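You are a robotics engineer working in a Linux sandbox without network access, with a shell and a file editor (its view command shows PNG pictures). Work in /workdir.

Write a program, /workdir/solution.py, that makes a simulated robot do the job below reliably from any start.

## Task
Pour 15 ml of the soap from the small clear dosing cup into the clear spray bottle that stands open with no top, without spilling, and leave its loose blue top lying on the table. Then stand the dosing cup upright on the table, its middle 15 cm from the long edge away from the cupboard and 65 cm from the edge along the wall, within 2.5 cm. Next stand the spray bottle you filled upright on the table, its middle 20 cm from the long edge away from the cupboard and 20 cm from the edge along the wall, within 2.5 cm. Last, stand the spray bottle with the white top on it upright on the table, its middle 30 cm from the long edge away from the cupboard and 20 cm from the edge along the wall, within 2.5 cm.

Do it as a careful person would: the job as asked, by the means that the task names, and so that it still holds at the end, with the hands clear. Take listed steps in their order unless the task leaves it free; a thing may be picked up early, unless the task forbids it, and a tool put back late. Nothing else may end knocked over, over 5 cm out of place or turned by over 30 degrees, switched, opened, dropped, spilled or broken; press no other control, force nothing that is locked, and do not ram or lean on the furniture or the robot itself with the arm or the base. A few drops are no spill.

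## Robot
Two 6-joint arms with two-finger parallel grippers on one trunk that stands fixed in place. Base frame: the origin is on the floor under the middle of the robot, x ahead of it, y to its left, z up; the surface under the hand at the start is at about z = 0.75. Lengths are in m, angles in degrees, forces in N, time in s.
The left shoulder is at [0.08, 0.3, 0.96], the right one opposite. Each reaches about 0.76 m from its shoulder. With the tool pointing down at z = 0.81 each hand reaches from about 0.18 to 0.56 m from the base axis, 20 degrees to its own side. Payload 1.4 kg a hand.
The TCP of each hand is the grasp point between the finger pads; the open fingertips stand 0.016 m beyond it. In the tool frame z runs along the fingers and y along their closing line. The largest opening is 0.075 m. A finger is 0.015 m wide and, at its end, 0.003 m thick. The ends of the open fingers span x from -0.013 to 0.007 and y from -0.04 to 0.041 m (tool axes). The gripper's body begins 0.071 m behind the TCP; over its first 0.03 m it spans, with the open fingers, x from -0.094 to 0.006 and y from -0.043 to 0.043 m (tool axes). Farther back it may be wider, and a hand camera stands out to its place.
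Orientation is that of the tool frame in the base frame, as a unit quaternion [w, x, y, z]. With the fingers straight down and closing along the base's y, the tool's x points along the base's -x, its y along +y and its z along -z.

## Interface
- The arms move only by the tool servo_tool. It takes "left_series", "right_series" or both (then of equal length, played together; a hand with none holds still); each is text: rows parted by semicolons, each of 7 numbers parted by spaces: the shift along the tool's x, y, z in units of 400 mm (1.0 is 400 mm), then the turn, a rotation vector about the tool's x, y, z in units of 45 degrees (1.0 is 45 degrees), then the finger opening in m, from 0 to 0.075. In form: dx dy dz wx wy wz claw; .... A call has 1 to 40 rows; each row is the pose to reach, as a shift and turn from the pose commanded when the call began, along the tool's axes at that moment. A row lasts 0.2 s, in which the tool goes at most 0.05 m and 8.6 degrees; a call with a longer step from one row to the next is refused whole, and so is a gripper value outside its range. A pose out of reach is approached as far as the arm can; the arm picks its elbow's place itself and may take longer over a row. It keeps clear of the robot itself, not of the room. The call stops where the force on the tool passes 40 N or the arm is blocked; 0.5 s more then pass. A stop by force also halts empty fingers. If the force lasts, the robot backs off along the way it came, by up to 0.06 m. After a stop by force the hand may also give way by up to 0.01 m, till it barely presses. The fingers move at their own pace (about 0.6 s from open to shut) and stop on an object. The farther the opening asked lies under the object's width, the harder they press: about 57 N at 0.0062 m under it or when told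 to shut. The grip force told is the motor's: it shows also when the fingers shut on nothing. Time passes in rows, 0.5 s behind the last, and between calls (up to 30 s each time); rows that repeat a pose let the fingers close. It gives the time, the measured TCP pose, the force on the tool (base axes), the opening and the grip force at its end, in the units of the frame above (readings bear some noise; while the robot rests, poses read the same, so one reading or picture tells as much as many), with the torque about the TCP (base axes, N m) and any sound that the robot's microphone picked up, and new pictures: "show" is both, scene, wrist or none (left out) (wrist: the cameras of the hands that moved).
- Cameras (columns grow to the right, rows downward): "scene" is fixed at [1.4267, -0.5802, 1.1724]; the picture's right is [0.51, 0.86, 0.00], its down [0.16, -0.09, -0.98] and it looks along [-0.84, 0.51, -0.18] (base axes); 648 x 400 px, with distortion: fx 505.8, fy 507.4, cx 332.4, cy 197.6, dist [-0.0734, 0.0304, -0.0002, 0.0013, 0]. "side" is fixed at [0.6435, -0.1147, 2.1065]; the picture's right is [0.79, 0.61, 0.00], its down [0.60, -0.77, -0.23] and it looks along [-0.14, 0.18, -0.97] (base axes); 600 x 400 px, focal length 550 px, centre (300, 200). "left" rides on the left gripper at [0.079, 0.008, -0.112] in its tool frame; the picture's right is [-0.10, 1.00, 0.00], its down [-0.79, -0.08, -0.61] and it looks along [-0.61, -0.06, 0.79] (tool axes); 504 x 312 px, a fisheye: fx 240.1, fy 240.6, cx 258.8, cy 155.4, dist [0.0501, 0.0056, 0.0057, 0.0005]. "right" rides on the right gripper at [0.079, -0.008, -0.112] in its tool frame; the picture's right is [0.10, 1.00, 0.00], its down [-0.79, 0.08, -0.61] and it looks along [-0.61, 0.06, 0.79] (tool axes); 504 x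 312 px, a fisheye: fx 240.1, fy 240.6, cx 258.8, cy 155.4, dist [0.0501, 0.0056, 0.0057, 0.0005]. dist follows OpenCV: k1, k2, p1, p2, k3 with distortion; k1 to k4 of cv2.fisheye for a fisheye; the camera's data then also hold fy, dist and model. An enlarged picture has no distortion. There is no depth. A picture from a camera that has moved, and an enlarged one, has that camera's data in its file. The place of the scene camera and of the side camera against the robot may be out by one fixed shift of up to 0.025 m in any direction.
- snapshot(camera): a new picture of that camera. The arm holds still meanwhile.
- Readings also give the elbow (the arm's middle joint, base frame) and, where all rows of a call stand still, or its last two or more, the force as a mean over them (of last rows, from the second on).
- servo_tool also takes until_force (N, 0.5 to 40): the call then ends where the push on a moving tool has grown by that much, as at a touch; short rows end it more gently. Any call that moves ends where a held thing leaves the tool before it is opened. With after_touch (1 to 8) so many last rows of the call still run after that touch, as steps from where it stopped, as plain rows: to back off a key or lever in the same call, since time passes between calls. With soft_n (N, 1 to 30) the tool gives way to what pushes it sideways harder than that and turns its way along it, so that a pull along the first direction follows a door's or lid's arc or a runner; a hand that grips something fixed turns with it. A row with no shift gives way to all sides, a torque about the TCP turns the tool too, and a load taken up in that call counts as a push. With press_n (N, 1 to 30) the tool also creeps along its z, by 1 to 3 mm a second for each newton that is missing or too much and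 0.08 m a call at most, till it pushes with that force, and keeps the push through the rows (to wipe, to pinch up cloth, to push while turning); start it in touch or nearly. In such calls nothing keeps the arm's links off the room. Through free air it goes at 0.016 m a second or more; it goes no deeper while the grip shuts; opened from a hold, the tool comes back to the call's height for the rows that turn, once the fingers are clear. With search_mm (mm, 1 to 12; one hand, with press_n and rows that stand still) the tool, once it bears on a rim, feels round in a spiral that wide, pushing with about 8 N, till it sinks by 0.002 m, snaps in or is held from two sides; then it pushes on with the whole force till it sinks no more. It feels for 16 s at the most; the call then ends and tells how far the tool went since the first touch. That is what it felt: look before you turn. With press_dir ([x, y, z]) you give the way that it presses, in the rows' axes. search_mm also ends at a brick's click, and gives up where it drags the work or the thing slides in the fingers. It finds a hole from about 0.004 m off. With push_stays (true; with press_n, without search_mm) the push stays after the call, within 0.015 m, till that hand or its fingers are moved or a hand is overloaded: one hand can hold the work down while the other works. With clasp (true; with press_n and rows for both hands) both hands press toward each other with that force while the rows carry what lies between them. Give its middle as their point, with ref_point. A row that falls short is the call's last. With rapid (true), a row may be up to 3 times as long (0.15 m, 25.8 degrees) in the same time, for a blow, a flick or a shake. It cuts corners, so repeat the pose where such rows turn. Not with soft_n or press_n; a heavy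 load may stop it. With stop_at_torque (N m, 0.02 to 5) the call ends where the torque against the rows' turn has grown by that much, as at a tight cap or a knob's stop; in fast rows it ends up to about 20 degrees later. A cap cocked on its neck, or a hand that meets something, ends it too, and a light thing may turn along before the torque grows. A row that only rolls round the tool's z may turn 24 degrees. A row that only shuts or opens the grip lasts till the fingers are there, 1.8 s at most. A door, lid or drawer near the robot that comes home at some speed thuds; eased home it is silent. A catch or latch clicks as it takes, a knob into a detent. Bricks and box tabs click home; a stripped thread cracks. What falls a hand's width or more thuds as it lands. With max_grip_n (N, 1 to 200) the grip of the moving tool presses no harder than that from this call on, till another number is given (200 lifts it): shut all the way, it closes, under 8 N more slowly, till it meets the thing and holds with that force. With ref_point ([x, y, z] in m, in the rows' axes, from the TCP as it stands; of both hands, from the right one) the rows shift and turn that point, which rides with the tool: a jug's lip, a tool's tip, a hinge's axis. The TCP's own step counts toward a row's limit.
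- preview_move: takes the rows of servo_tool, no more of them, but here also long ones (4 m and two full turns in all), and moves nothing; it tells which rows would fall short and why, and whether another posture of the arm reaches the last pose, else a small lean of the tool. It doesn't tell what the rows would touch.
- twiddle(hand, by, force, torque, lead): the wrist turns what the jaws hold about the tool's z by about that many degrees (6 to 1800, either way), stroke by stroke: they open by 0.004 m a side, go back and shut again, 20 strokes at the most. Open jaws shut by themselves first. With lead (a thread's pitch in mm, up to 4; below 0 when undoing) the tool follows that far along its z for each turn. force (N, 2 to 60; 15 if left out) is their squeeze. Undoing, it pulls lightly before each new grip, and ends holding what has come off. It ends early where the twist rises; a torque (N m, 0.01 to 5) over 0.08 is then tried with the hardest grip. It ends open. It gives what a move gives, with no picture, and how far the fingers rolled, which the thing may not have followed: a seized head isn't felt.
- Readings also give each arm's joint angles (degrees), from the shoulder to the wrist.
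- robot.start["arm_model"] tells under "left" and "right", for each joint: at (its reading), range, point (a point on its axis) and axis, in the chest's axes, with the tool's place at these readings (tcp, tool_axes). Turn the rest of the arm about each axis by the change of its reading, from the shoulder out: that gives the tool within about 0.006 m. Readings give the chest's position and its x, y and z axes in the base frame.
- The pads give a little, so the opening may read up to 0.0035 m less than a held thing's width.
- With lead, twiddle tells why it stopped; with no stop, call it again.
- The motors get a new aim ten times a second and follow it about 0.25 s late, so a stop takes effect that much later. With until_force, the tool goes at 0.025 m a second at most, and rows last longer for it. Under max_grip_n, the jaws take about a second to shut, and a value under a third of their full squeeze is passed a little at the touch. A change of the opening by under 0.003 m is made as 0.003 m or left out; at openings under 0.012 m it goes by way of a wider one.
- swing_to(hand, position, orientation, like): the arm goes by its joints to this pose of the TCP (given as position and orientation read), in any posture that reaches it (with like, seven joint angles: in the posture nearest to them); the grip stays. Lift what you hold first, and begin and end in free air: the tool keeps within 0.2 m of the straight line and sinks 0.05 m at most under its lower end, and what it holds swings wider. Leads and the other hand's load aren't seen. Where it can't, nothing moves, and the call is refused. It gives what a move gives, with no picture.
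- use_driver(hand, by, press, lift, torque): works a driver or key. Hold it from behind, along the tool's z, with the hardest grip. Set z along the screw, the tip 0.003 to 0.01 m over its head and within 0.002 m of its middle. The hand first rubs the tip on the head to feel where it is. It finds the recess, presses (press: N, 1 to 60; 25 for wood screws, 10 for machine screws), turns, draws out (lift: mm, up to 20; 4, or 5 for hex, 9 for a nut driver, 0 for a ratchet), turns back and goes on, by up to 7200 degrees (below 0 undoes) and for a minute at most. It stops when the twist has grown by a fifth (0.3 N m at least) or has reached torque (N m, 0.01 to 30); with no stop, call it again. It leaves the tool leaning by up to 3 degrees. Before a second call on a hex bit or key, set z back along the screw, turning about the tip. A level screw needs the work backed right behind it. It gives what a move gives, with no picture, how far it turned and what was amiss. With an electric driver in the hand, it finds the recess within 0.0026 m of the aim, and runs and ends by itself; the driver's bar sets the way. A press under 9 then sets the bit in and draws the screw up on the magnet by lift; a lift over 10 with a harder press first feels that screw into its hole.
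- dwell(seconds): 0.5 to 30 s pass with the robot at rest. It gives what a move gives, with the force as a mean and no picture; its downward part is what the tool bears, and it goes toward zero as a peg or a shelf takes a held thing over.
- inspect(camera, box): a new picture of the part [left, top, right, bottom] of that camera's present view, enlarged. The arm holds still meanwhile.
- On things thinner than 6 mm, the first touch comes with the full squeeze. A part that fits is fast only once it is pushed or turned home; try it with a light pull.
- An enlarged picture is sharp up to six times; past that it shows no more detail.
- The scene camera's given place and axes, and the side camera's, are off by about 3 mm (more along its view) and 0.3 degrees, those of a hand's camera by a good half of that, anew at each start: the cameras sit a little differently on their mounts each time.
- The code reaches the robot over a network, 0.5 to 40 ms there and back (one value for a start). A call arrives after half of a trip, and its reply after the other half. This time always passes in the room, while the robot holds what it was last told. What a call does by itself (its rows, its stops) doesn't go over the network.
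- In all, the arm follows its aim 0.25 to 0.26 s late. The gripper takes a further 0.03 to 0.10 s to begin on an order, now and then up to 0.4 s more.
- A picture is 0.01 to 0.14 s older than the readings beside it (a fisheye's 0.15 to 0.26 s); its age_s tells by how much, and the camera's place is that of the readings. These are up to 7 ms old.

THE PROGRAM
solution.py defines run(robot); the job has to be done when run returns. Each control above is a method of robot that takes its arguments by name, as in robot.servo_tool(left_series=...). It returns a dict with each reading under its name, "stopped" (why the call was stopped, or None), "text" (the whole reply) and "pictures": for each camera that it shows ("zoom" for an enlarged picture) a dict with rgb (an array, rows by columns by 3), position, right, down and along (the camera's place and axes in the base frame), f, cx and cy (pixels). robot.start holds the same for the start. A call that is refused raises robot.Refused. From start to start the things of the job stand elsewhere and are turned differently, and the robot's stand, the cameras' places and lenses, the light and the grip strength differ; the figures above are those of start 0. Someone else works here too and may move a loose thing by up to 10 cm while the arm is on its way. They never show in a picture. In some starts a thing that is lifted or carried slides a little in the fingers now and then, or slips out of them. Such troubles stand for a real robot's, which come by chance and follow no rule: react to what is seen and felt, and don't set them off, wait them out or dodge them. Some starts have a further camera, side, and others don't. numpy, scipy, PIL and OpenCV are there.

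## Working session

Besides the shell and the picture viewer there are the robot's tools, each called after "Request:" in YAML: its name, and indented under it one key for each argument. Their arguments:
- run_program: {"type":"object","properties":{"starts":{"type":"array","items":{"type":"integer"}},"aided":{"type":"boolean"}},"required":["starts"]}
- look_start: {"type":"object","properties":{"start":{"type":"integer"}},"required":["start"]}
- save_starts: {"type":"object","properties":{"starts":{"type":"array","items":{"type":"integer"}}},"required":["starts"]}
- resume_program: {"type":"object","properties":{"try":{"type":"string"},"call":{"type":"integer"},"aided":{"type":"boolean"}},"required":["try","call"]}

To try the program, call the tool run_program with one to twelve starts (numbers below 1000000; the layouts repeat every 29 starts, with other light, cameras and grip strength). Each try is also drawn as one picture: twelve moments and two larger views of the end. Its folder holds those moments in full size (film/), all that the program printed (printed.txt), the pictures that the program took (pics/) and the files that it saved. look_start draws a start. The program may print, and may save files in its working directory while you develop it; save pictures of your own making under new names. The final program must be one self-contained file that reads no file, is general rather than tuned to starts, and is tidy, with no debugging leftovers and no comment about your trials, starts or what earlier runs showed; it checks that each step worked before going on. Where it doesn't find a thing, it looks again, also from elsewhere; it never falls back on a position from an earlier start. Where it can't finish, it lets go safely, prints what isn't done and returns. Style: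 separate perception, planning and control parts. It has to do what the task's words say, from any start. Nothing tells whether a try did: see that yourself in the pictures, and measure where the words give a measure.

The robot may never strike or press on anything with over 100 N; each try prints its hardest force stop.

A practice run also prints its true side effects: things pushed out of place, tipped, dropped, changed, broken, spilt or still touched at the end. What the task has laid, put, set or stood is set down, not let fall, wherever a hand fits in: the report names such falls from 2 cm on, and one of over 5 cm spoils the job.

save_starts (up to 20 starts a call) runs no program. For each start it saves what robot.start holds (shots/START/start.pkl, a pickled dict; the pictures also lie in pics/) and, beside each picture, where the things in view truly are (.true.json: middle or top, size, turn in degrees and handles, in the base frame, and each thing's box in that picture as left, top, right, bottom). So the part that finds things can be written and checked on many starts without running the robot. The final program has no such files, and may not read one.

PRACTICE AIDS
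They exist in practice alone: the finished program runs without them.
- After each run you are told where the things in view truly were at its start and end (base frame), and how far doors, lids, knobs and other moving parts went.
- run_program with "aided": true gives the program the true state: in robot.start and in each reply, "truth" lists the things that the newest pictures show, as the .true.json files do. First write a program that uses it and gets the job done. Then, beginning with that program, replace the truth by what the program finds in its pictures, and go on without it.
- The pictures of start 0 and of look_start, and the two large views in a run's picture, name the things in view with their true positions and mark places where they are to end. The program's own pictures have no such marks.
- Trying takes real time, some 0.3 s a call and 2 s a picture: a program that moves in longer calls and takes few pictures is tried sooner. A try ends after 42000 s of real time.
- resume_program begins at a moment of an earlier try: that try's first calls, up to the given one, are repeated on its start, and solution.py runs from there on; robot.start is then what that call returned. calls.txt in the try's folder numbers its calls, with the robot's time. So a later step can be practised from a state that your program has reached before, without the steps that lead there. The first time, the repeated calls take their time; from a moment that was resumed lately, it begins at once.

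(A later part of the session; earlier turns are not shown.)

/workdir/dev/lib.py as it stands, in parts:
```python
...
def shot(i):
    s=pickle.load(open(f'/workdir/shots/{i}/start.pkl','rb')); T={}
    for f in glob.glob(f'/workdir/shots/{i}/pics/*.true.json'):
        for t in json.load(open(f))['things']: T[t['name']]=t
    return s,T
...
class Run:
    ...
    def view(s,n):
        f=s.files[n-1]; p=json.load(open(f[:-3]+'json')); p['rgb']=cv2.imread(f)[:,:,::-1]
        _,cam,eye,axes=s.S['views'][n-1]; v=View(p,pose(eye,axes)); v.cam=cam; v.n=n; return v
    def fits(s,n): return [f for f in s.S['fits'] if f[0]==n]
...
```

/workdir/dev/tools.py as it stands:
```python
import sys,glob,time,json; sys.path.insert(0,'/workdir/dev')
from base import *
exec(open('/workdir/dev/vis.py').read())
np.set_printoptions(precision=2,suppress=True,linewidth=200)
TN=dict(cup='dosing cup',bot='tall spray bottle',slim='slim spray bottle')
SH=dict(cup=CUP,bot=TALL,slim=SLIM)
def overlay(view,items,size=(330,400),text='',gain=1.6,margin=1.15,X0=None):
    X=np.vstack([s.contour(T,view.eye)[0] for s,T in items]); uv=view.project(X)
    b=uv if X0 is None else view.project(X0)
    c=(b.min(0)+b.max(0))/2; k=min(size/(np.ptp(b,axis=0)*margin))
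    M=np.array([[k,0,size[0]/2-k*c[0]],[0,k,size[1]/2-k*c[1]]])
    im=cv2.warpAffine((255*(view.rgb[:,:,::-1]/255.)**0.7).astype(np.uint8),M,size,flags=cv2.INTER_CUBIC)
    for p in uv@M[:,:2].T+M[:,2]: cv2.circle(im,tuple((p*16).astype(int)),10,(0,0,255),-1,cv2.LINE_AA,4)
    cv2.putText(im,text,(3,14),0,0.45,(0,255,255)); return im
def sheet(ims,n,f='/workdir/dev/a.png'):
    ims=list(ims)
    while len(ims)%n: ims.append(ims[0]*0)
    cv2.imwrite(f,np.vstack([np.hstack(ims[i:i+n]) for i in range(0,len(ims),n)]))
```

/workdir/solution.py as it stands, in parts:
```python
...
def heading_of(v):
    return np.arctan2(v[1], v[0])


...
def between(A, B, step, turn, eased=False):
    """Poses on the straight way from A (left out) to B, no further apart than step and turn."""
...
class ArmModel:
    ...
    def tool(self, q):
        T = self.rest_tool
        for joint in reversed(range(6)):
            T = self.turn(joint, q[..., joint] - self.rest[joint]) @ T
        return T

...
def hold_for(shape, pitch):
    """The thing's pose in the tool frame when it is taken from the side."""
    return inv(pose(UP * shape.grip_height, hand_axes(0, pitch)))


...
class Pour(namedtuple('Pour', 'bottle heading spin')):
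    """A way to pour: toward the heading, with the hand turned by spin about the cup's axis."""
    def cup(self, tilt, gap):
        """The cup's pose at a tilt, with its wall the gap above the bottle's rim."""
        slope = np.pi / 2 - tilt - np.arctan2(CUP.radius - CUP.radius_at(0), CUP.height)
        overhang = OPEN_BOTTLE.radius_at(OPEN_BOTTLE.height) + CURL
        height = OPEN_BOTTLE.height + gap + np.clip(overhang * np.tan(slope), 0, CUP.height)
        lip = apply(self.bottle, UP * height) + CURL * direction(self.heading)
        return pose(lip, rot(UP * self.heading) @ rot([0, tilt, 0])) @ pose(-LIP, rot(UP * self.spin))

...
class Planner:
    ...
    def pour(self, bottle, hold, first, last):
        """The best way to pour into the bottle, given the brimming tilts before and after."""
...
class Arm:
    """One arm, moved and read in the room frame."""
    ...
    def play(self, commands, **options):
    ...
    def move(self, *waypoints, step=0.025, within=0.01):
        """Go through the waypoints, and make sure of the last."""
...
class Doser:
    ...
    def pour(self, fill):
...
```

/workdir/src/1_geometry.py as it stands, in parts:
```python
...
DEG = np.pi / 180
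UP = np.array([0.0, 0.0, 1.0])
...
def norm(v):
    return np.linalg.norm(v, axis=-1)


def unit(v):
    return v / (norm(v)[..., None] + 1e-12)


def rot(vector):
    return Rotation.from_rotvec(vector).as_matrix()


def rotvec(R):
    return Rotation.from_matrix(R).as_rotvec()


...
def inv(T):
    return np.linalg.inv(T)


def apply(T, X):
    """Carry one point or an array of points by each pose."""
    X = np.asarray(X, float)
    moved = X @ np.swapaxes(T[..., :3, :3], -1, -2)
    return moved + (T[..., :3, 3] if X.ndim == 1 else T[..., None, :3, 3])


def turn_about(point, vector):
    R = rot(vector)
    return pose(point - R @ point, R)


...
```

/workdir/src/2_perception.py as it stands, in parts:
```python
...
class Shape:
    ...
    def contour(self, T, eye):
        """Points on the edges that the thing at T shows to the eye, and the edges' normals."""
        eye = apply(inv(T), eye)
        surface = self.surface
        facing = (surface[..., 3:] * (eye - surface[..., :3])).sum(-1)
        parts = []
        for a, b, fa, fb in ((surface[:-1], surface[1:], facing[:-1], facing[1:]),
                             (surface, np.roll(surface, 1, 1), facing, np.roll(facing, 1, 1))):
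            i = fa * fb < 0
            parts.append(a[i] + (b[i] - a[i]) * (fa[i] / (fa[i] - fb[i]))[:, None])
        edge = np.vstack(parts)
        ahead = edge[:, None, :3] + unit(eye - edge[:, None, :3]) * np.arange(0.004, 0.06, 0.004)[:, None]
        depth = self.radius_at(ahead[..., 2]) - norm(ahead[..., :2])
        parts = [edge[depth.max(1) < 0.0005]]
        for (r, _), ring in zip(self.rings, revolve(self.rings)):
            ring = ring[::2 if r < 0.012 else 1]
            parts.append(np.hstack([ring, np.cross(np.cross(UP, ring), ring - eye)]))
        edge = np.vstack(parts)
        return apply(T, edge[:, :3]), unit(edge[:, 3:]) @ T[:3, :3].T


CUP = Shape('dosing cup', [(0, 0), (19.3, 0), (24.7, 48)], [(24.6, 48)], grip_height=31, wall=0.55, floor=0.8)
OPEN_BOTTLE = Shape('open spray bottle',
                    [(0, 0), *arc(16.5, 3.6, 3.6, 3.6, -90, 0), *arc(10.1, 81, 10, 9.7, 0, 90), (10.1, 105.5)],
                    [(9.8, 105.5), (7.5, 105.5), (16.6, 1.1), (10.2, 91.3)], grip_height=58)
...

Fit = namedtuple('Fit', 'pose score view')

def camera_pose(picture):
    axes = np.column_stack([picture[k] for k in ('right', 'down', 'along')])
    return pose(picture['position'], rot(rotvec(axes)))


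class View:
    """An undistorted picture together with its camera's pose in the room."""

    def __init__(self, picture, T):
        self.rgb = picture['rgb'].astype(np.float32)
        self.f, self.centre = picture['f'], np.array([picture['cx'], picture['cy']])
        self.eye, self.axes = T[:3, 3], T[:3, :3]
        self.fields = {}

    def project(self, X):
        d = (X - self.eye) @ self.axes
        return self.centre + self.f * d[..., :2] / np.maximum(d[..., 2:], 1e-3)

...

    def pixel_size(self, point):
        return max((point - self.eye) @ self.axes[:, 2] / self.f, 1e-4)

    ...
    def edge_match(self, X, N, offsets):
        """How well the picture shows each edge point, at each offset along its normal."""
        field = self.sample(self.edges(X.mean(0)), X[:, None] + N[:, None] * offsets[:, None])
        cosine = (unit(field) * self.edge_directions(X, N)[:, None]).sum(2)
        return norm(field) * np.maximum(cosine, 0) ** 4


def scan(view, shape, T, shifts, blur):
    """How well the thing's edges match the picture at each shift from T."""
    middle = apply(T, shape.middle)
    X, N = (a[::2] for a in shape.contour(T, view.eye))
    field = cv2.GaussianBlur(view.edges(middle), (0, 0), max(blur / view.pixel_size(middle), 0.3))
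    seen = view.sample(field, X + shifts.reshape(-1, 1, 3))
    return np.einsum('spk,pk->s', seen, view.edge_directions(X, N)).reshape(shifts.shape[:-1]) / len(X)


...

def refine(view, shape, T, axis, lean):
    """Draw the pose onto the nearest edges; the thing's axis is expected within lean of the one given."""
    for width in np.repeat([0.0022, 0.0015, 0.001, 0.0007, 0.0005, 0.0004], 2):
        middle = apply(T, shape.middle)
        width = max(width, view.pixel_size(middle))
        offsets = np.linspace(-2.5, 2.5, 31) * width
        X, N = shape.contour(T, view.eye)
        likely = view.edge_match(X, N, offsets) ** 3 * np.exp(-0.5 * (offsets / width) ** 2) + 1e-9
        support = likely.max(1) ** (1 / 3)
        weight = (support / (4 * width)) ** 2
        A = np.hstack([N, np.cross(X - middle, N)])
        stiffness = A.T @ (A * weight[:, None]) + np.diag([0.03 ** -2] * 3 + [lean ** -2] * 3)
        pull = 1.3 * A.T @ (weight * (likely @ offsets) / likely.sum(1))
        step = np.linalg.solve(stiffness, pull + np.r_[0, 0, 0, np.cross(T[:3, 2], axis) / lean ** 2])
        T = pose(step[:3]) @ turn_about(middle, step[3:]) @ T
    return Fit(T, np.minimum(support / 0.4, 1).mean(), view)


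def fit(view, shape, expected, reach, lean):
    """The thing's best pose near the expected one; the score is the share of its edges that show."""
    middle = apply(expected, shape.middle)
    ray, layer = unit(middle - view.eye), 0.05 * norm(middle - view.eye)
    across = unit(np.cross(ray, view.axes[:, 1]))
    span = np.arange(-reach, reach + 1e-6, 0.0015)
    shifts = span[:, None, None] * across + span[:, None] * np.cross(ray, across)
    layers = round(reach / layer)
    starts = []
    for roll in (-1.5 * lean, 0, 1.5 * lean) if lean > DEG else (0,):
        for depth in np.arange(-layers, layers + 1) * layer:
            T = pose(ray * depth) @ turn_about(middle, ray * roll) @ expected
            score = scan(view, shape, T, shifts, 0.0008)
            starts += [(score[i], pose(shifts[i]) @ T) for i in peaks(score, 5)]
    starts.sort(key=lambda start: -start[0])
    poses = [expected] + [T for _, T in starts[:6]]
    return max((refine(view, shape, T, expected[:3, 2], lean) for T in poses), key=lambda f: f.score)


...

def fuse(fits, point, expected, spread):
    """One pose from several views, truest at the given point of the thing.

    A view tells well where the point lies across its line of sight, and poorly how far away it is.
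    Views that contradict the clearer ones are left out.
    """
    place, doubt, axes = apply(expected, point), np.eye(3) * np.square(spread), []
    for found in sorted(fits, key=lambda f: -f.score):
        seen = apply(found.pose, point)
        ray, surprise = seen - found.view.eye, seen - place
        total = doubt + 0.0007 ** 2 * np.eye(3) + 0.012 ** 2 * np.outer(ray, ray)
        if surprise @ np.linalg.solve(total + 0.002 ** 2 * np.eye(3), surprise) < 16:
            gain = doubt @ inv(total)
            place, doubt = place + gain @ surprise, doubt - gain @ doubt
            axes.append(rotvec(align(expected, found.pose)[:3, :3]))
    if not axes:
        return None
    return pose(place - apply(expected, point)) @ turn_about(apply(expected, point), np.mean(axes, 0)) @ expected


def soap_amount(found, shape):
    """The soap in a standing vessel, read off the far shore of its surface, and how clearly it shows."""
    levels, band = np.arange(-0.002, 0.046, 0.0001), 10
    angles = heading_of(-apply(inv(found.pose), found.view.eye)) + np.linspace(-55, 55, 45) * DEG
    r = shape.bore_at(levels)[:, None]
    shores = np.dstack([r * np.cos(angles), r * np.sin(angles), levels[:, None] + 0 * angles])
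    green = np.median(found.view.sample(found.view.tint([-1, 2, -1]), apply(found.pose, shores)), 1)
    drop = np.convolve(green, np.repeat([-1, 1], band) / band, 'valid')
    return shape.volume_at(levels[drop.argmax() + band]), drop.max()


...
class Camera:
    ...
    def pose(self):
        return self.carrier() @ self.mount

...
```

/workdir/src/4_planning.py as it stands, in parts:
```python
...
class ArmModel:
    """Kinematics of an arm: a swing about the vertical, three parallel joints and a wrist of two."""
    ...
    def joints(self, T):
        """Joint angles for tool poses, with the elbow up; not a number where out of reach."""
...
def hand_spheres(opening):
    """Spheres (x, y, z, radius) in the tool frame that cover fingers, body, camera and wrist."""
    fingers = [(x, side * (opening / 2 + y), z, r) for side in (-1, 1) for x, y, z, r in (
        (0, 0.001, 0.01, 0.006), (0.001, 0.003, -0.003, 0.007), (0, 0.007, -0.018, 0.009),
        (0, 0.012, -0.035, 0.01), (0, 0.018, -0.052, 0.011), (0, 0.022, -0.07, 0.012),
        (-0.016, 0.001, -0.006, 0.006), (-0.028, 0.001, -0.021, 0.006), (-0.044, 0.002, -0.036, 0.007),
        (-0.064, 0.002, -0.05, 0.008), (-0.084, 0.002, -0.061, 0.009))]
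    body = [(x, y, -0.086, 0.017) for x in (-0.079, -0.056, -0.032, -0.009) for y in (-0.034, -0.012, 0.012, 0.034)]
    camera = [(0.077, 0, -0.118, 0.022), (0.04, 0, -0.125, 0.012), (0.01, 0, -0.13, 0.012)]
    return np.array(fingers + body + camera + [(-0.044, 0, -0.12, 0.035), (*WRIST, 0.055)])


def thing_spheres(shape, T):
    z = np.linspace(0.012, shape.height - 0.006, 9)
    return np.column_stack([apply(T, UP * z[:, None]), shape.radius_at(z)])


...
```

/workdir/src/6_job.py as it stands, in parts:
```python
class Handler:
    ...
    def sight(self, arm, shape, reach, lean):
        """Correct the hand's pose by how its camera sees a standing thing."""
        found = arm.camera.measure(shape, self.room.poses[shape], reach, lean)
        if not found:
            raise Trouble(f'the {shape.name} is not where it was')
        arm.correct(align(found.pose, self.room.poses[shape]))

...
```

View /workdir/dev/a.png

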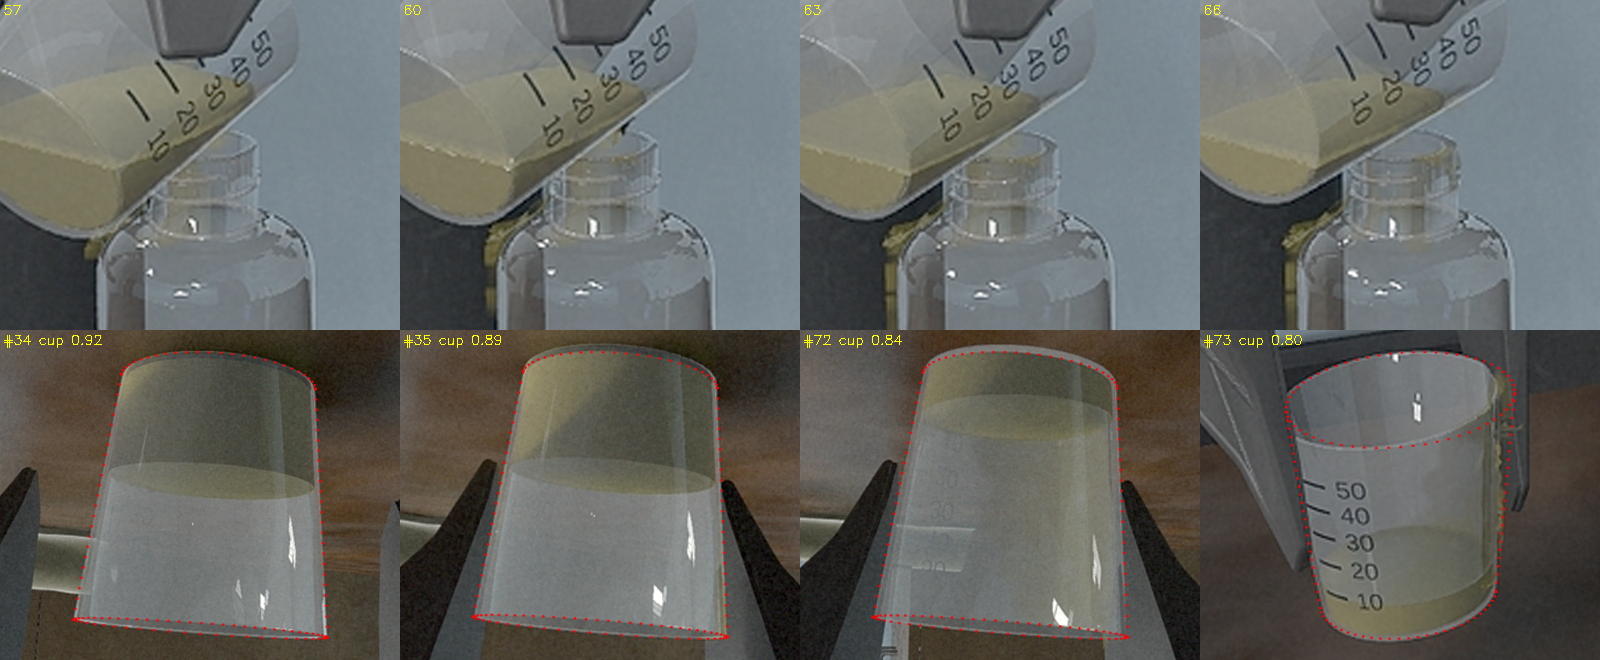

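```bash
cd /workdir
python3 - <<'E'
s=open('src/2_perception.py').read()
# contour: flag for outline points
s=s.replace('''        """Points on the edges that the thing at T shows to the eye, and the edges' normals."""''','''        """Points on the edges that the thing at T shows to the eye, their normals, and which are outline."""''')
s=s.replace('''        return apply(T, edge[:, :3]), unit(edge[:, 3:]) @ T[:3, :3].T
''','''        return apply(T, edge[:, :3]), unit(edge[:, 3:]) @ T[:3, :3].T, np.arange(len(edge)) < len(parts[0])
''')
s=s.replace("Fit = namedtuple('Fit', 'pose score view')","Fit = namedtuple('Fit', 'pose score doubt view')")
s=s.replace('''    """An undistorted picture together with its camera's pose in the room."""

    def __init__(self, picture, T):
''','''    """An undistorted picture, its camera's pose in the room, and spheres that block the sight."""

    def __init__(self, picture, T, blinds=np.empty((0, 4))):
''').replace('''        self.eye, self.axes = T[:3, 3], T[:3, :3]
''','''        self.eye, self.axes, self.blinds = T[:3, 3], T[:3, :3], blinds
''')
s=s.replace('''class View:''','''def in_sight(X, eye, blinds):
    """Which of the points no sphere hides from the eye."""
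    centres = blinds[:, :3] - eye
    along = unit(X - eye) @ centres.T
    nearest = np.clip(along, 0, norm(X - eye)[:, None])
    hidden = norm(centres) ** 2 + nearest * (nearest - 2 * along) < blinds[:, 3] ** 2
    return ~hidden[:, norm(centres) > 0.05].any(1)


class View:''')
s=s.replace('''    def pixel_size(self''','''    def contour(self, shape, T):
        """The part of a thing's contour that is not hidden."""
        X, N, outline = shape.contour(T, self.eye)
        free = in_sight(X, self.eye, self.blinds)
        return (X[free], N[free], outline[free]) if free.mean() > 0.2 else (X, N, outline)

    def pixel_size(self''')
s=s.replace("X, N = (a[::2] for a in shape.contour(T, view.eye))","X, N, _ = (a[::2] for a in view.contour(shape, T))")
a=s.index('def refine('); b=s.index('def fit(')
s=s[:a]+'''def refine(view, shape, T, axis, lean):
    """Draw the pose onto the nearest edges; the thing's axis is expected within lean of the one given.

    The doubt is the covariance of a shift and of a turn about the thing's middle.
    """
    for width in np.repeat([0.0022, 0.0015, 0.001, 0.0007, 0.0005, 0.0004], 2):
        middle = apply(T, shape.middle)
        width = max(width, view.pixel_size(middle))
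        offsets = np.linspace(-2.5, 2.5, 31) * width
        X, N, outline = view.contour(shape, T)
        match = view.edge_match(X, N, offsets)
        support = (match * np.exp(-(offsets / width) ** 2 / 6)).max(1)
        # Clear walls show double edges, of which the outer one is the outline.
        beyond = np.max([view.edge_match(X, N, offsets + gap) for gap in GAPS], 0)
        likely = (match * (1 - KO * outline[:, None] * np.minimum(beyond / 0.4, 1))) ** 3
        likely = likely * np.exp(-0.5 * (offsets / width) ** 2) + 1e-9
        weight = (likely.max(1) ** (1 / 3) / (4 * width)) ** 2
        A = np.hstack([N, np.cross(X - middle, N)])
        evidence = A.T @ (A * weight[:, None])
        pull = 1.3 * A.T @ (weight * (likely @ offsets) / likely.sum(1))
        pull[3:] += np.cross(T[:3, 2], axis) / lean ** 2
        step = np.linalg.solve(evidence + np.diag(np.repeat([0.03, lean], 3) ** -2), pull)
        T = pose(step[:3]) @ turn_about(middle, step[3:]) @ T
    depth = np.r_[0.015 * (middle - view.eye), 0, 0, 0]
    doubt = inv(evidence + np.eye(6)) + np.outer(depth, depth) + np.diag(np.repeat([0.0003, 0.4 * DEG], 3) ** 2)
    return Fit(T, np.minimum(support / 0.4, 1).mean(), doubt, view)


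'''+s[b:]
a=s.index('def fuse('); b=s.index('def soap_amount(')
s=s[:a]+s[b:]
open('src/2_perception.py','w').write(s)
s=open('src/4_planning.py').read()
s=s.replace('''        (-0.064, 0.002, -0.05, 0.008), (-0.084, 0.002, -0.061, 0.009))]''','''        (-0.064, 0.002, -0.05, 0.008), (-0.084, 0.002, -0.061, 0.009), (-0.014, 0.004, -0.02, 0.008),
        (-0.022, 0.006, -0.037, 0.011), (-0.042, 0.004, -0.054, 0.012), (-0.018, 0.01, -0.057, 0.012))]''')
open('src/4_planning.py','w').write(s)
E
cd dev; cat >> lib.py <<'E'
def reading(r,side): return pose(r[side+'_position'],Rotation.from_quat(np.roll(r[side+'_orientation'],-1)).as_matrix())
E
cat > t.py <<'E'
import lib
from lib import *
r=Run('010*'); st,_=shot(16)
mount={k:inv(reading(st,k))@camera_pose(st['pictures'][k]) for k in('left','right')}
wr=[n for n,c,_,_ in r.S['views'] if c=='right']
def hand(n):
    m=min(wr,key=lambda k:abs(k-n-(0.9 if 38<n<72 else -0.9))); _,c,e,a=r.S['views'][m-1]; return pose(e,a)@inv(mount[c])
for lib.KO,lib.GAPS in ((0,(.001,)),(.5,(.0009,.0014)),(.7,(.0009,.0014)),(.7,(.0007,.0011,.0015))):
    print(lib.KO,lib.GAPS); H=[]; D=[]; B=[]; t0=time.time()
    for f in r.S['fits']:
        n=f[0]
        if f[1]=='side' or not 34<n<80: continue
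        v=r.view(n); T=hand(n); sp=hand_spheres(.045); v.blinds=np.column_stack([apply(T,sp[:,:3]),sp[:,3]])
        if f[2]=='bot' and f[1]=='right':
            v.blinds=np.vstack([v.blinds,thing_spheres(CUP,T@hold)]); F=fit(v,OPEN_BOTTLE,*f[3:6]); m=UP*.1055
            B.append([*(apply(F.pose,m)-apply(f[3],m))*1e3,F.score*100,*np.sqrt(np.diag(F.doubt))[3:5]/DEG*10])
        if f[2]!='cup': continue
        F=fit(v,CUP,*f[3:6])
        if f[1]=='right': hold=inv(T)@F.pose; H.append([*apply(hold,CUP.middle)*1e3,*hold[1:3,2]/DEG,F.score])
        else: D.append([norm(F.pose[:3,3]-v.eye)*1e3-norm(f[6][:3,3]-v.eye)*1e3,F.score])
    print(' hold',np.mean(H,0),np.std(H,0),'scene depth change',np.mean(D,0),np.std(D,0),round(time.time()-t0))
    if lib.KO in(0,.5): print(np.round(B).astype(int).T)
E
python3 t.py
```

```text
0 (0.001,)
 hold [ 14.28   5.9    8.21  -3.99 -38.98   0.93] [41.28 15.83 20.74 10.5   2.32  0.05] scene depth change [1.19 0.85] [2.3  0.05] 9
[[-17  -2  -4  -3  -3  -2  -4  -6  -7  -8 -10]
 [  2  -5  -5  -3  -5   1  -6  -6  -6  -5 -10]
 [ -6   6   6   2   3  12   6   9   9   2   1]
 [ 80  89  90  93  92  89  86  85  73  70  50]
 [ 34  23  38  35  31  40  34  35  40  31   9]
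 [  7  11  10  11  11  16  16  20  30  24  30]]
0.5 (0.0009, 0.0014)
 hold [ 14.42   5.97   7.98  -3.98 -39.     0.93] [41.23 16.2  20.57 10.45  2.34  0.05] scene depth change [-3.2   0.85] [1.5  0.05] 10
[[-17  -1  -3  -3  -3  -3  -4  -6  -7  -9 -10]
 [  0  -3  -4  -3  -5   0  -6  -5  -5  -5 -10]
 [ -3   3   2   2   3  11   6   9   9   2   1]
 [ 81  91  90  94  90  87  86  85  73  70  50]
 [ 34  24  37  35  31  39  33  36  39  31   9]
 [  8   7  10  11  11  17  16  21  29  25  30]]
0.7 (0.0009, 0.0014)
 hold [ 14.44   5.97   7.95  -3.98 -39.     0.93] [41.22 16.23 20.56 10.45  2.34  0.05] scene depth change [-4.35  0.85] [1.97 0.05] 10
0.7 (0.0007, 0.0011, 0.0015)
 hold [ 14.52   5.97   7.85  -3.98 -39.     0.93] [41.2  16.27 20.56 10.45  2.35  0.05] scene depth change [-6.43  0.84] [2.18 0.05] 12
```

```bash
cd /workdir/dev && sed -i 's/m=min(wr,/m=n if n in wr else min(wr,/; s/    if lib.KO in(0,.5): print(np.round(B).astype(int).T)/    print(np.round(np.array(H)[:,2],1))/; s/(.7,(.0009,.0014)),/(.85,(.0008,.0012,.0016,.002)),/' t.py && python3 t.py
```

```text
0 (0.001,)
 hold [  1.97   0.69   3.36  -0.5  -38.26   0.94] [0.62 0.18 1.37 0.18 1.15 0.04] scene depth change [1.19 0.85] [2.3  0.05] 10
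[5.4 4.9 2.1 1.8 2.  2.1 2.2 4.9 4.3 3.7]
0.5 (0.0009, 0.0014)
 hold [  2.23   0.65   3.09  -0.49 -38.29   0.94] [0.33 0.19 1.1  0.2  1.12 0.04] scene depth change [-3.2   0.85] [1.5  0.05] 11
[4.7 4.1 1.9 1.8 2.  2.1 2.2 4.3 4.1 3.7]
0.85 (0.0008, 0.0012, 0.0016, 0.002)
 hold [  2.31   0.6    3.    -0.47 -38.28   0.94] [0.3  0.2  1.07 0.21 1.13 0.04] scene depth change [-6.03  0.84] [2.35 0.05] 14
[4.5 4.1 1.7 1.8 2.  2.1 2.2 4.1 3.9 3.6]
0.7 (0.0007, 0.0011, 0.0015)
 hold [  2.34   0.62   2.97  -0.5  -38.29   0.94] [0.32 0.19 1.1  0.21 1.12 0.04] scene depth change [-6.43  0.84] [2.18 0.05] 14
[4.4 4.1 1.7 1.8 1.9 2.  2.1 4.1 4.  3.6]
```

```bash
cd /workdir/dev && cat > t2.py <<'E'
exec(open('t.py').read().split('for lib.KO')[0])
lib.KO,lib.GAPS=.7,(.0007,.0011,.0015); ims=[]
for n in (35,44,72):
    f=[f for f in r.fits(n) if f[2]=='cup'][0]; v=r.view(n); T=hand(n); sp=hand_spheres(.045); v.blinds=np.column_stack([apply(T,sp[:,:3]),sp[:,3]])
    F=fit(v,CUP,*f[3:6]); ims.append(overlay(v,[(CUP,F.pose)],(520,560),'%d %.2f px %.2f'%(n,F.score,v.pixel_size(T[:3,3])*1e3),margin=1.06))
sheet(ims,3)
E
python3 t2.py
```

```text
(no output)
```

View /workdir/dev/a.png

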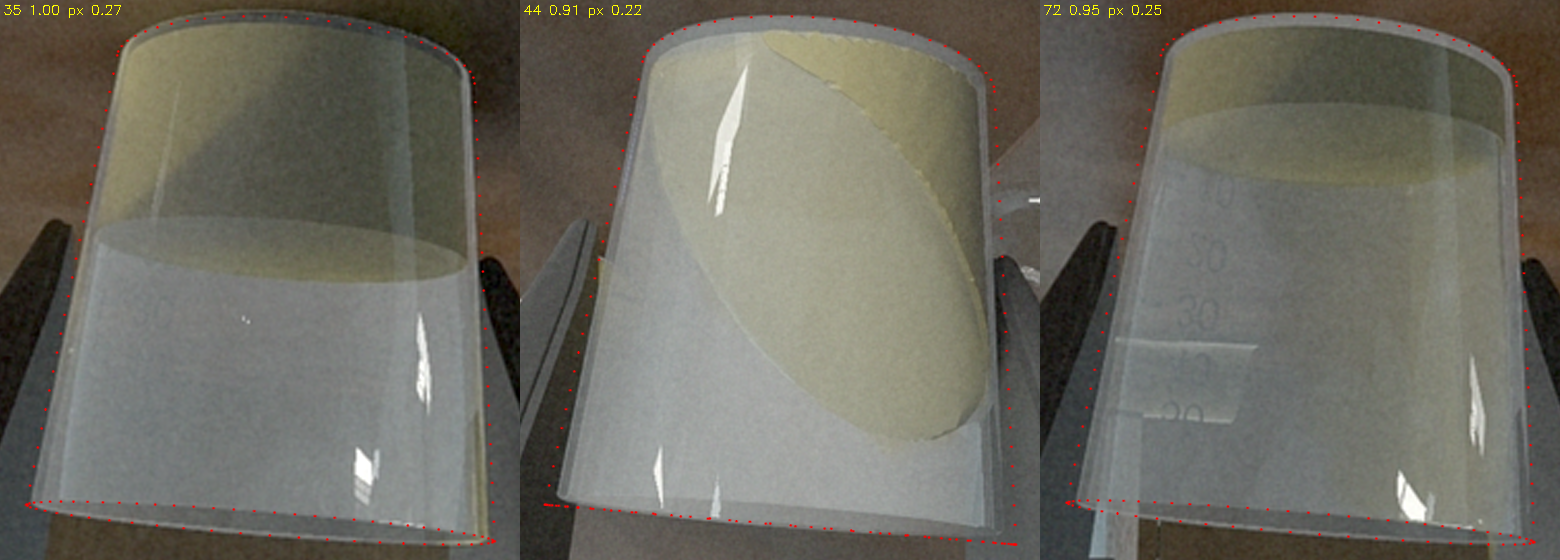

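```bash
cd /workdir/dev && cat > t_lag.py <<'E'
from lib import *
r=Run(sys.argv[1]); st,_=shot(int(r.d.split('start')[1])); side='right'; m=ArmModel(st,side); cmd=reading(st,side); q0=m.joints(cmd); c0=q0
for name,kw,rep in r.S['calls']:
    if name=='servo_tool' and side+'_series' not in kw: continue
    n=0; last=0*q0
    if name=='servo_tool':
        rows=np.array([x.split() for x in kw[side+'_series'].split(';')],float); C=cmd@pose(rows[:,:3]*.4,rot(rows[:,3:6]*45*DEG)); cmd=C[-1]; n=len(rows)
    q=m.joints(reading(rep,side)); c=m.joints(cmd)
    if 33<rep['time']<120: print('%5.1f %2d'%(rep['time'],n),'lag',''.join('%4.0f'%x for x in (c-q)/DEG*100),' moved',''.join('%5.0f'%x for x in np.clip((q-q0)/DEG*100,-999,999)))
    q0=q; c0=c
E
python3 t_lag.py '010*'
```

```text
 33.7 12 lag    3  60  48 -81   2  20  moved   193  778  999 -999   76  202
 36.5 10 lag    9  62 -32  36  22   7  moved     8  999 -999  272   16  -13
 37.4  1 lag   -2 -79  60 -16   2 -25  moved   -27   -2   -3   -3  -13  -34
 38.1  1 lag    5 -77  57 -11  -6   0  moved    17  -11   12   -5    7    0
 41.4  4 lag   12 -76  34 -15   5  13  moved    -7   -1   22    5  -11  -13
 43.4  6 lag   -1-145   4  -1 -12  -6  moved    -2 -244 -104  426    5   -0
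 48.6 20 lag    1 -59 -82  45 -75 -54  moved   670 -999  999  999 -999 -999
 52.5 17 lag   15 -57  72 -86  34 -54  moved   999 -460  743 -777  999 -966
 56.7  9 lag   35  66  46 -77  86  29  moved   274  196  433 -465  444  150
 57.5  1 lag   23  -9 -40 -31  52  17  moved    22    8   -7    3   49   17
 58.2  1 lag   15  -2 -13 -53  65 -12  moved    -6   -7   15  -30   -8   -6
 59.9  2 lag   23  41  -2 -47  69  13  moved   133  194 -138   98  396   24
 60.6  1 lag   14 -75   9 -29  61 -20  moved    -6  -18   80 -115   15   -0
 61.3  1 lag    4 -23 -15 -60  -4 -19  moved    10    9  -52  114   13   -1
 64.3  9 lag   23  52   7 -11  81 -18  moved   133   44   79 -213  338  -93
 66.8  0 lag   24  54   6 -12  82 -17  moved    -1   -2    1    1   -1   -1
 69.6  9 lag   18  52 -29  18  46 -24  moved   137   80  -23  -93  412  -48
 72.1  0 lag   20  54 -41  31  51  -7  moved    -2   -2   12  -13   -5  -18
 75.1  9 lag   12  33  17 -19  53 -35  moved    79   35  228 -207  327  -91
 77.7  0 lag   13  35  15 -17  53 -34  moved    -1   -1    2   -1   -1   -1
 80.4  9 lag   32  58 -63  40 100 -34  moved   149  108 -214   97  338  -32
 83.0  0 lag   32  58 -63  40 100 -34  moved     0    0    0    0    0    0
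 85.9 10 lag   23  52 -34 -57  61 -51  moved   108   98  -33  -33  399  -93
 88.4  0 lag   24  53 -36 -55  66 -44  moved    -1   -1    2   -2   -5   -7
 91.3  9 lag   14  38 -23 -52  38 -55  moved   106  112   17 -120  371 -104
 93.8  0 lag   12  38 -22 -53  37 -57  moved     2    0   -1    2    1    2
 96.4  8 lag   10  43 -21 -76  43 -54  moved    78   95  -38  -97  295 -122
 98.9  0 lag    9  42 -24 -72  43 -55  moved     1    1    3   -4    1    1
101.9 10 lag  -30 -84 -31  43 -55  28  moved  -489 -358  -94  420 -999  358
104.4  0 lag  -30 -84 -31  43 -55  28  moved     0    0    0    0    0    0
110.6 25 lag  -18  94 -50 -16 -53  19  moved  -999   21 -999  999 -999  999
115.7 22 lag  -15  66  32 -59  37  52  moved  -496 -156  999 -999  999  999
117.8  5 lag    0  49  60-121   7 -29  moved  -289  279  145 -531 -240 -128
119.6  4 lag  -12  34 -26 -63  25  19  moved   -78  302 -258 -139   31   29
```

```bash
cd /workdir && python3 - <<'E'
s=open('src/2_perception.py').read()
a=s.index("        X, N, outline = view.contour(shape, T)"); b=s.index("        A = np.hstack([N, np.cross(X - middle, N)])")
s=s[:a]+'''        X, N = view.contour(shape, T)
        likely = view.edge_match(X, N, offsets) ** 3 * np.exp(-0.5 * (offsets / width) ** 2) + 1e-9
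        support = likely.max(1) ** (1 / 3)
        weight = (support / (4 * width)) ** 2
'''+s[b:]
s=s.replace("shows to the eye, their normals, and which are outline.","shows to the eye, and the edges' normals.").replace(", np.arange(len(edge)) < len(parts[0])","")
s=s.replace("X, N, outline = shape.contour","X, N = shape.contour").replace("(X[free], N[free], outline[free]) if free.mean() > 0.2 else (X, N, outline)","(X[free], N[free]) if free.mean() > 0.2 else (X, N)").replace("X, N, _ = (a[::2]","X, N = (a[::2]")
open('src/2_perception.py','w').write(s)
E
cat > dev/e5.py <<'E'
import time,pickle
def run(robot):
    np.set_printoptions(precision=2,suppress=True,linewidth=200)
    t0=time.time(); a=Arm(robot,'right'); m=a.model; hold=hold_for(CUP,40*DEG); rng=np.random.default_rng(0)
    b=pose([.48,-.05,.83]); pour=Pour(b,heading_of(b[:3,3]-m.points[0])+85*DEG,-45*DEG); lip=apply(hold,pour.lip)
    F=np.array([.2,.62,.33,.45,.42,.33])*DEG; S=dict(sense=np.zeros(6)); log=[]
    def follow(way,mode,k=1):
        goals=a.joints(way); mark=q0=m.joints(a.reading); lead=m.joints(a.command)-mark; sense=S['sense']; aims=[]
        if mode=='old': lead=0*lead; sense=0*sense
        for q in goals:
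            mv=np.abs(q-mark)>(.1 if mode=='old' else .15)*DEG; new=np.where(mv,np.sign(q-mark),sense)
            lead=np.where(new!=sense,new*F*k,lead); sense=new; mark=np.where(mv|(np.sign(q-mark)==sense),q,mark)
            aims.append((q if mode=='old' else mark)+lead)
        S['sense']=sense; a.play(m.tool(np.array(aims))); log.append((mode,len(way),q0,goals[-1],aims[-1],m.joints(a.reading),sense))
        return norm(apply(a.pose,lip)-apply(way[-1],lip))*1e3
    G=lambda t,d=0*UP: pose(d)@pour.cup(t*DEG,.006)@inv(hold)
    a.move(pose(UP*.1)@a.pose,G(30))
    for mode,k,rows in (('old',1,1),('inc',1,1),('inc',1,3),('inc',.7,1),('inc',.7,3)):
        a.move(G(40)); follow(between(a.pose,G(46),.01,2*DEG),'old'); E=[]
        for t in np.arange(49,80,3.):
            g=G(t,rng.normal(0,.0005,3)); e=[follow(between(a.pose,g,.002,.5*DEG),mode,k)]
            for i in range(2):
                d=norm(g[:3,3]-a.pose[:3,3]); e.append(follow(between(a.pose,g,d/rows*1.01,9),mode,k))
            E.append(e)
        print(mode,k,rows,'rms',np.sqrt(np.mean(np.square(E),0)),'max',np.max(E,0))
    pickle.dump(log,open('e5.pkl','wb')); print('real',round(time.time()-t0))
E
cat src/[1-5]*.py dev/e5.py > solution.py
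```

```text
(no output)
```

Request:
run_program:
  starts: [16,3,24]
  aided: true

```text
start 16: the program ran to its end; ended at 222 s after 176 calls; force stops 0; side effects: none; picture: runs/011_start16/film.png
truly, at the start (base frame, m): dosing cup middle [0.661, -0.155, 0.774], turned 55.0 degrees; tall spray bottle middle [0.448, -0.041, 0.803], turned 139.0 degrees; table top top [0.8, -0.175, 0.75], turned 0.0 degrees; slim spray bottle middle [0.6, 0.12, 0.795], turned 0.0 degrees; white spray button middle [0.6, 0.12, 0.859], slid to -0.0 (shut 0.0, open 0.005); spray hood middle [0.6, 0.12, 0.856], turned 0.0 degrees; spray top middle [0.6, 0.12, 0.803], turned 0.0 degrees; jar lid middle [0.69, -0.35, 0.779], turned 0.0 degrees; travel jar middle [0.69, -0.35, 0.766], turned 0.0 degrees; bottle cap middle [0.7, -0.48, 0.831], turned -85.0 degrees; medium travel bottle middle [0.7, -0.48, 0.793], turned -85.0 degrees; spray top middle [0.75, 0.132, 0.762], turned 0.0 degrees; blue spray button middle [0.75, 0.069, 0.762], slid to -0.0 (shut 0.0, open 0.005); bottle cap middle [0.79, -0.485, 0.831], turned -95.0 degrees; sponge middle [0.82, -0.35, 0.766]; medium travel bottle middle [0.79, -0.485, 0.793], turned -95.0 degrees
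truly, at the end (base frame, m): dosing cup middle [0.661, -0.155, 0.774], turned 55.0 degrees; tall spray bottle middle [0.448, -0.041, 0.803], turned 139.0 degrees; table top top [0.8, -0.175, 0.75], turned 0.0 degrees; slim spray bottle middle [0.6, 0.12, 0.795], turned 0.0 degrees; white spray button middle [0.6, 0.12, 0.859], slid to -0.0 (shut 0.0, open 0.005); spray hood middle [0.6, 0.12, 0.856], turned 0.0 degrees; spray top middle [0.6, 0.12, 0.803], turned 0.0 degrees; blue spray button middle [0.75, 0.069, 0.762], slid to -0.0 (shut 0.0, open 0.005); spray top middle [0.75, 0.132, 0.762], turned 0.0 degrees; jar lid middle [0.69, -0.35, 0.779], turned 0.0 degrees; travel jar middle [0.69, -0.35, 0.766], turned 0.0 degrees
truly, parts that move: white spray button slides from 0 (shut) to 5 (open) mm: -0 at the start, -0 to -0 on the way, -0 at the end; blue spray button slides from 0 (shut) to 5 (open) mm: -0 at the start, -0 to -0 on the way, -0 at the end
old 1 1 rms [1.43 1.44 1.75] max [2.63 2.42 3.07]
inc 1 1 rms [2.64 2.42 2.29] max [4.53 3.92 5.16]
inc 1 3 rms [2.84 2.41 3.58] max [4.29 3.71 6.4 ]
inc 0.7 1 rms [1.92 1.37 1.42] max [2.81 2.35 2.09]
inc 0.7 3 rms [2.   2.42 2.03] max [3.56 4.27 3.61]
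real 222

start 3: the program ran to its end; ended at 218 s after 176 calls; force stops 0; side effects: none; picture: runs/011_start3/film.png
truly, at the start (base frame, m): dosing cup middle [0.575, -0.212, 0.774], turned -147.0 degrees; tall spray bottle middle [0.453, 0.02, 0.803], turned -23.0 degrees; table top top [0.7, -0.175, 0.75], turned 0.0 degrees; slim spray bottle middle [0.5, 0.12, 0.795], turned 0.0 degrees; white spray button middle [0.5, 0.12, 0.859], slid to -0.0 (shut 0.0, open 0.005); spray hood middle [0.5, 0.12, 0.856], turned 0.0 degrees; spray top middle [0.5, 0.12, 0.803], turned 0.0 degrees; jar lid middle [0.59, -0.35, 0.779], turned 0.0 degrees; travel jar middle [0.59, -0.35, 0.766], turned 0.0 degrees; bottle cap middle [0.6, -0.48, 0.831], turned -85.0 degrees; medium travel bottle middle [0.6, -0.48, 0.793], turned -85.0 degrees; spray top middle [0.65, 0.132, 0.762], turned 0.0 degrees; sponge middle [0.72, -0.35, 0.766]; bottle cap middle [0.69, -0.485, 0.831], turned -95.0 degrees; medium travel bottle middle [0.69, -0.485, 0.793], turned -95.0 degrees; blue spray button middle [0.65, 0.069, 0.762], slid to -0.0 (shut 0.0, open 0.005)
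truly, at the end (base frame, m): dosing cup middle [0.575, -0.212, 0.774], turned -147.0 degrees; tall spray bottle middle [0.453, 0.02, 0.803], turned -23.0 degrees; table top top [0.7, -0.175, 0.75], turned 0.0 degrees; slim spray bottle middle [0.5, 0.12, 0.795], turned 0.0 degrees; white spray button middle [0.5, 0.12, 0.859], slid to -0.0 (shut 0.0, open 0.005); spray hood middle [0.5, 0.12, 0.856], turned 0.0 degrees; spray top middle [0.5, 0.12, 0.803], turned 0.0 degrees; blue spray button middle [0.65, 0.069, 0.762], slid to -0.0 (shut 0.0, open 0.005); spray top middle [0.65, 0.132, 0.762], turned 0.0 degrees; jar lid middle [0.59, -0.35, 0.779], turned 0.0 degrees; travel jar middle [0.59, -0.35, 0.766], turned 0.0 degrees; sponge middle [0.72, -0.35, 0.766]
truly, parts that move: white spray button slides from 0 (shut) to 5 (open) mm: -0 at the start, -0 to -0 on the way, -0 at the end; blue spray button slides from 0 (shut) to 5 (open) mm: -0 at the start, -0 to -0 on the way, -0 at the end
old 1 1 rms [1.75 1.66 1.67] max [3.   2.52 2.93]
inc 1 1 rms [2.63 1.93 2.1 ] max [5.03 3.6  3.81]
inc 1 3 rms [1.85 2.14 2.4 ] max [2.84 4.98 4.21]
inc 0.7 1 rms [2.17 2.24 1.89] max [3.24 3.97 2.76]
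inc 0.7 3 rms [1.72 1.71 1.99] max [3.44 3.27 3.62]
real 246

start 24: the program ran to its end; ended at 221 s after 176 calls; force stops 0; side effects: none; picture: runs/011_start24/film.png
truly, at the start (base frame, m): dosing cup middle [0.529, -0.115, 0.774], turned 29.0 degrees; tall spray bottle middle [0.426, -0.014, 0.803], turned 178.0 degrees; table top top [0.85, -0.175, 0.75], turned 0.0 degrees; slim spray bottle middle [0.65, 0.12, 0.795], turned 0.0 degrees; white spray button middle [0.65, 0.12, 0.859], slid to -0.0 (shut 0.0, open 0.005); spray hood middle [0.65, 0.12, 0.856], turned 0.0 degrees; spray top middle [0.65, 0.12, 0.803], turned 0.0 degrees; jar lid middle [0.74, -0.35, 0.779], turned 0.0 degrees; travel jar middle [0.74, -0.35, 0.766], turned 0.0 degrees; bottle cap middle [0.75, -0.48, 0.831], turned -85.0 degrees; medium travel bottle middle [0.75, -0.48, 0.793], turned -85.0 degrees
truly, at the end (base frame, m): dosing cup middle [0.529, -0.115, 0.774], turned 29.0 degrees; tall spray bottle middle [0.426, -0.014, 0.803], turned 178.0 degrees; table top top [0.85, -0.175, 0.75], turned 0.0 degrees; slim spray bottle middle [0.65, 0.12, 0.795], turned 0.0 degrees; white spray button middle [0.65, 0.12, 0.859], slid to -0.0 (shut 0.0, open 0.005); spray hood middle [0.65, 0.12, 0.856], turned 0.0 degrees; spray top middle [0.65, 0.12, 0.803], turned 0.0 degrees; blue spray button middle [0.8, 0.069, 0.762], slid to -0.0 (shut 0.0, open 0.005); spray top middle [0.8, 0.132, 0.762], turned 0.0 degrees; jar lid middle [0.74, -0.35, 0.779], turned 0.0 degrees; travel jar middle [0.74, -0.35, 0.766], turned 0.0 degrees
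truly, parts that move: white spray button slides from 0 (shut) to 5 (open) mm: -0 at the start, -0 to -0 on the way, -0 at the end; blue spray button slides from 0 (shut) to 5 (open) mm: -0 at the start, -0 to -0 on the way, -0 at the end
old 1 1 rms [1.81 1.84 1.66] max [2.79 3.33 3.12]
inc 1 1 rms [2.04 1.59 1.78] max [4.07 2.61 3.31]
inc 1 3 rms [2.11 2.52 1.84] max [3.59 4.38 3.48]
inc 0.7 1 rms [1.73 1.7  2.09] max [4.09 3.41 3.56]
inc 0.7 3 rms [1.78 2.3  2.35] max [3.65 5.1  4.68]
real 235
```

```bash
cd /workdir/dev && python3 -c "import matplotlib" ; cat > t.py <<'E'
from lib import *
ims=[]
for s in (16,3):
    L=pickle.load(open(f'../runs/011_start{s}/e5.pkl','rb')); q0,g,c,q,se=(np.array([l[k] for l in L])/(DEG if k<6 else 1) for k in range(2,7))
    for mode in (0,1):
      if mode and s==3: continue
      for j in range(6):
        im=np.zeros((250,270,3),np.uint8); x=q[:,j]; x=(x-x.min())/np.ptp(x)*250+10
        if mode: x=135+np.tanh(q[:,j]-q0[:,j])*125
        for y in (-1,-.5,0,.5,1): cv2.line(im,(0,int(125-y*100)),(270,int(125-y*100)),(70,70,70))
        for i in range(len(L)): cv2.circle(im,(int(x[i]),int(125-(c-q)[i,j]*100)),2,(0,255,0) if se[i,j]>0 else (0,0,255) if se[i,j]<0 else (200,200,200),-1 if L[i][1]>3 else 1)
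        cv2.putText(im,'J%d '%(j+1)+('vs moved' if mode else '%.1f..%.1f'%(q[:,j].min(),q[:,j].max())),(3,14),0,.45,(0,255,255)); im[:,0]=im[0]=255; ims.append(im)
sheet(ims,6)
E
python3 t.py
```

```text
Traceback (most recent call last):
  File "<string>", line 1, in <module>
    import matplotlib
ModuleNotFoundError: No module named 'matplotlib'
```

View /workdir/dev/a.png

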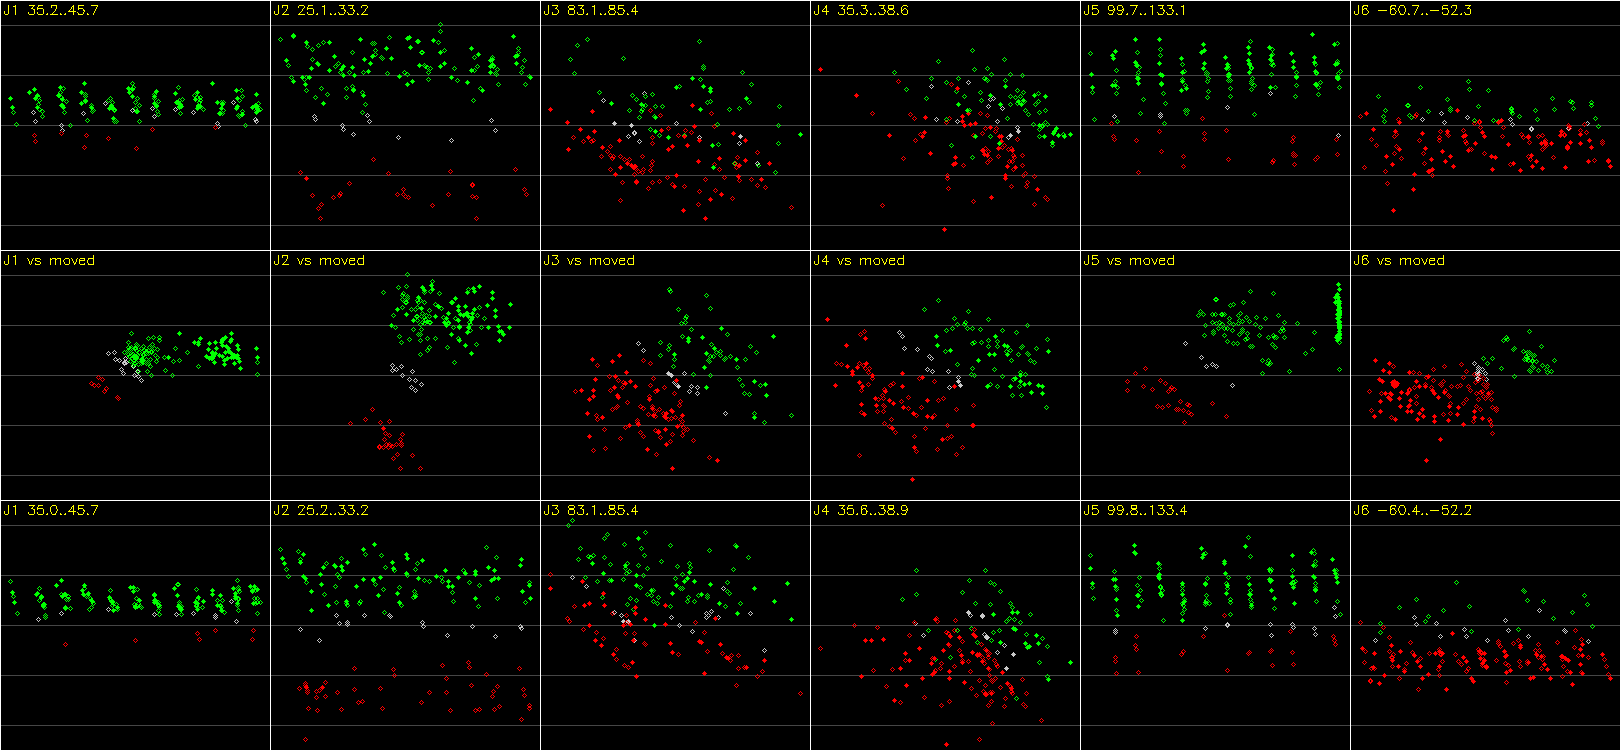

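```bash
cd /workdir/dev && cat > t.py <<'E'
from lib import *
for s in (16,3,24):
    L=pickle.load(open(f'../runs/011_start{s}/e5.pkl','rb')); q0,g,c,q,se=(np.array([l[k] for l in L]) for k in range(2,7)); m=ArmModel(shot(s)[0],'right')
    lag=c-q; co=np.array([np.linalg.lstsq(np.c_[se[:,j],1+0*se[:,j]],lag[:,j],rcond=None)[0] for j in range(6)]); res=lag-se*co[:,0]-co[:,1]
    A,B=m.tool(q),m.tool(q+res); e=np.c_[(B-A)[:,:3,3]*1e3,rotvec(B[:,:3,:3]@inv(A[:,:3,:3]))/DEG]
    print(s,'fric',co[:,0]/DEG,'sag',co[:,1]/DEG,'\n  cart sd',e.std(0),'autocorr',(e[1:]*e[:-1]).mean(0)/e.var(0))
E
python3 t.py
```

```text
16 fric [0.15 0.63 0.28 0.22 0.37 0.19] sag [ 0.06 -0.03 -0.08 -0.01  0.14 -0.02] 
  cart sd [0.67 0.71 1.1  0.2  0.17 0.13] autocorr [ 0.19  0.26  0.29  0.11 -0.04  0.  ]
3 fric [0.17 0.57 0.31 0.22 0.34 0.26] sag [ 0.08 -0.1   0.16 -0.21  0.06 -0.09] 
  cart sd [0.62 0.69 1.13 0.21 0.2  0.11] autocorr [0.22 0.3  0.22 0.29 0.12 0.04]
24 fric [0.15 0.64 0.31 0.25 0.41 0.21] sag [ 0.07 -0.08  0.02 -0.11  0.13 -0.05] 
  cart sd [0.65 0.66 1.23 0.2  0.19 0.13] autocorr [0.14 0.25 0.24 0.15 0.1  0.01]
```

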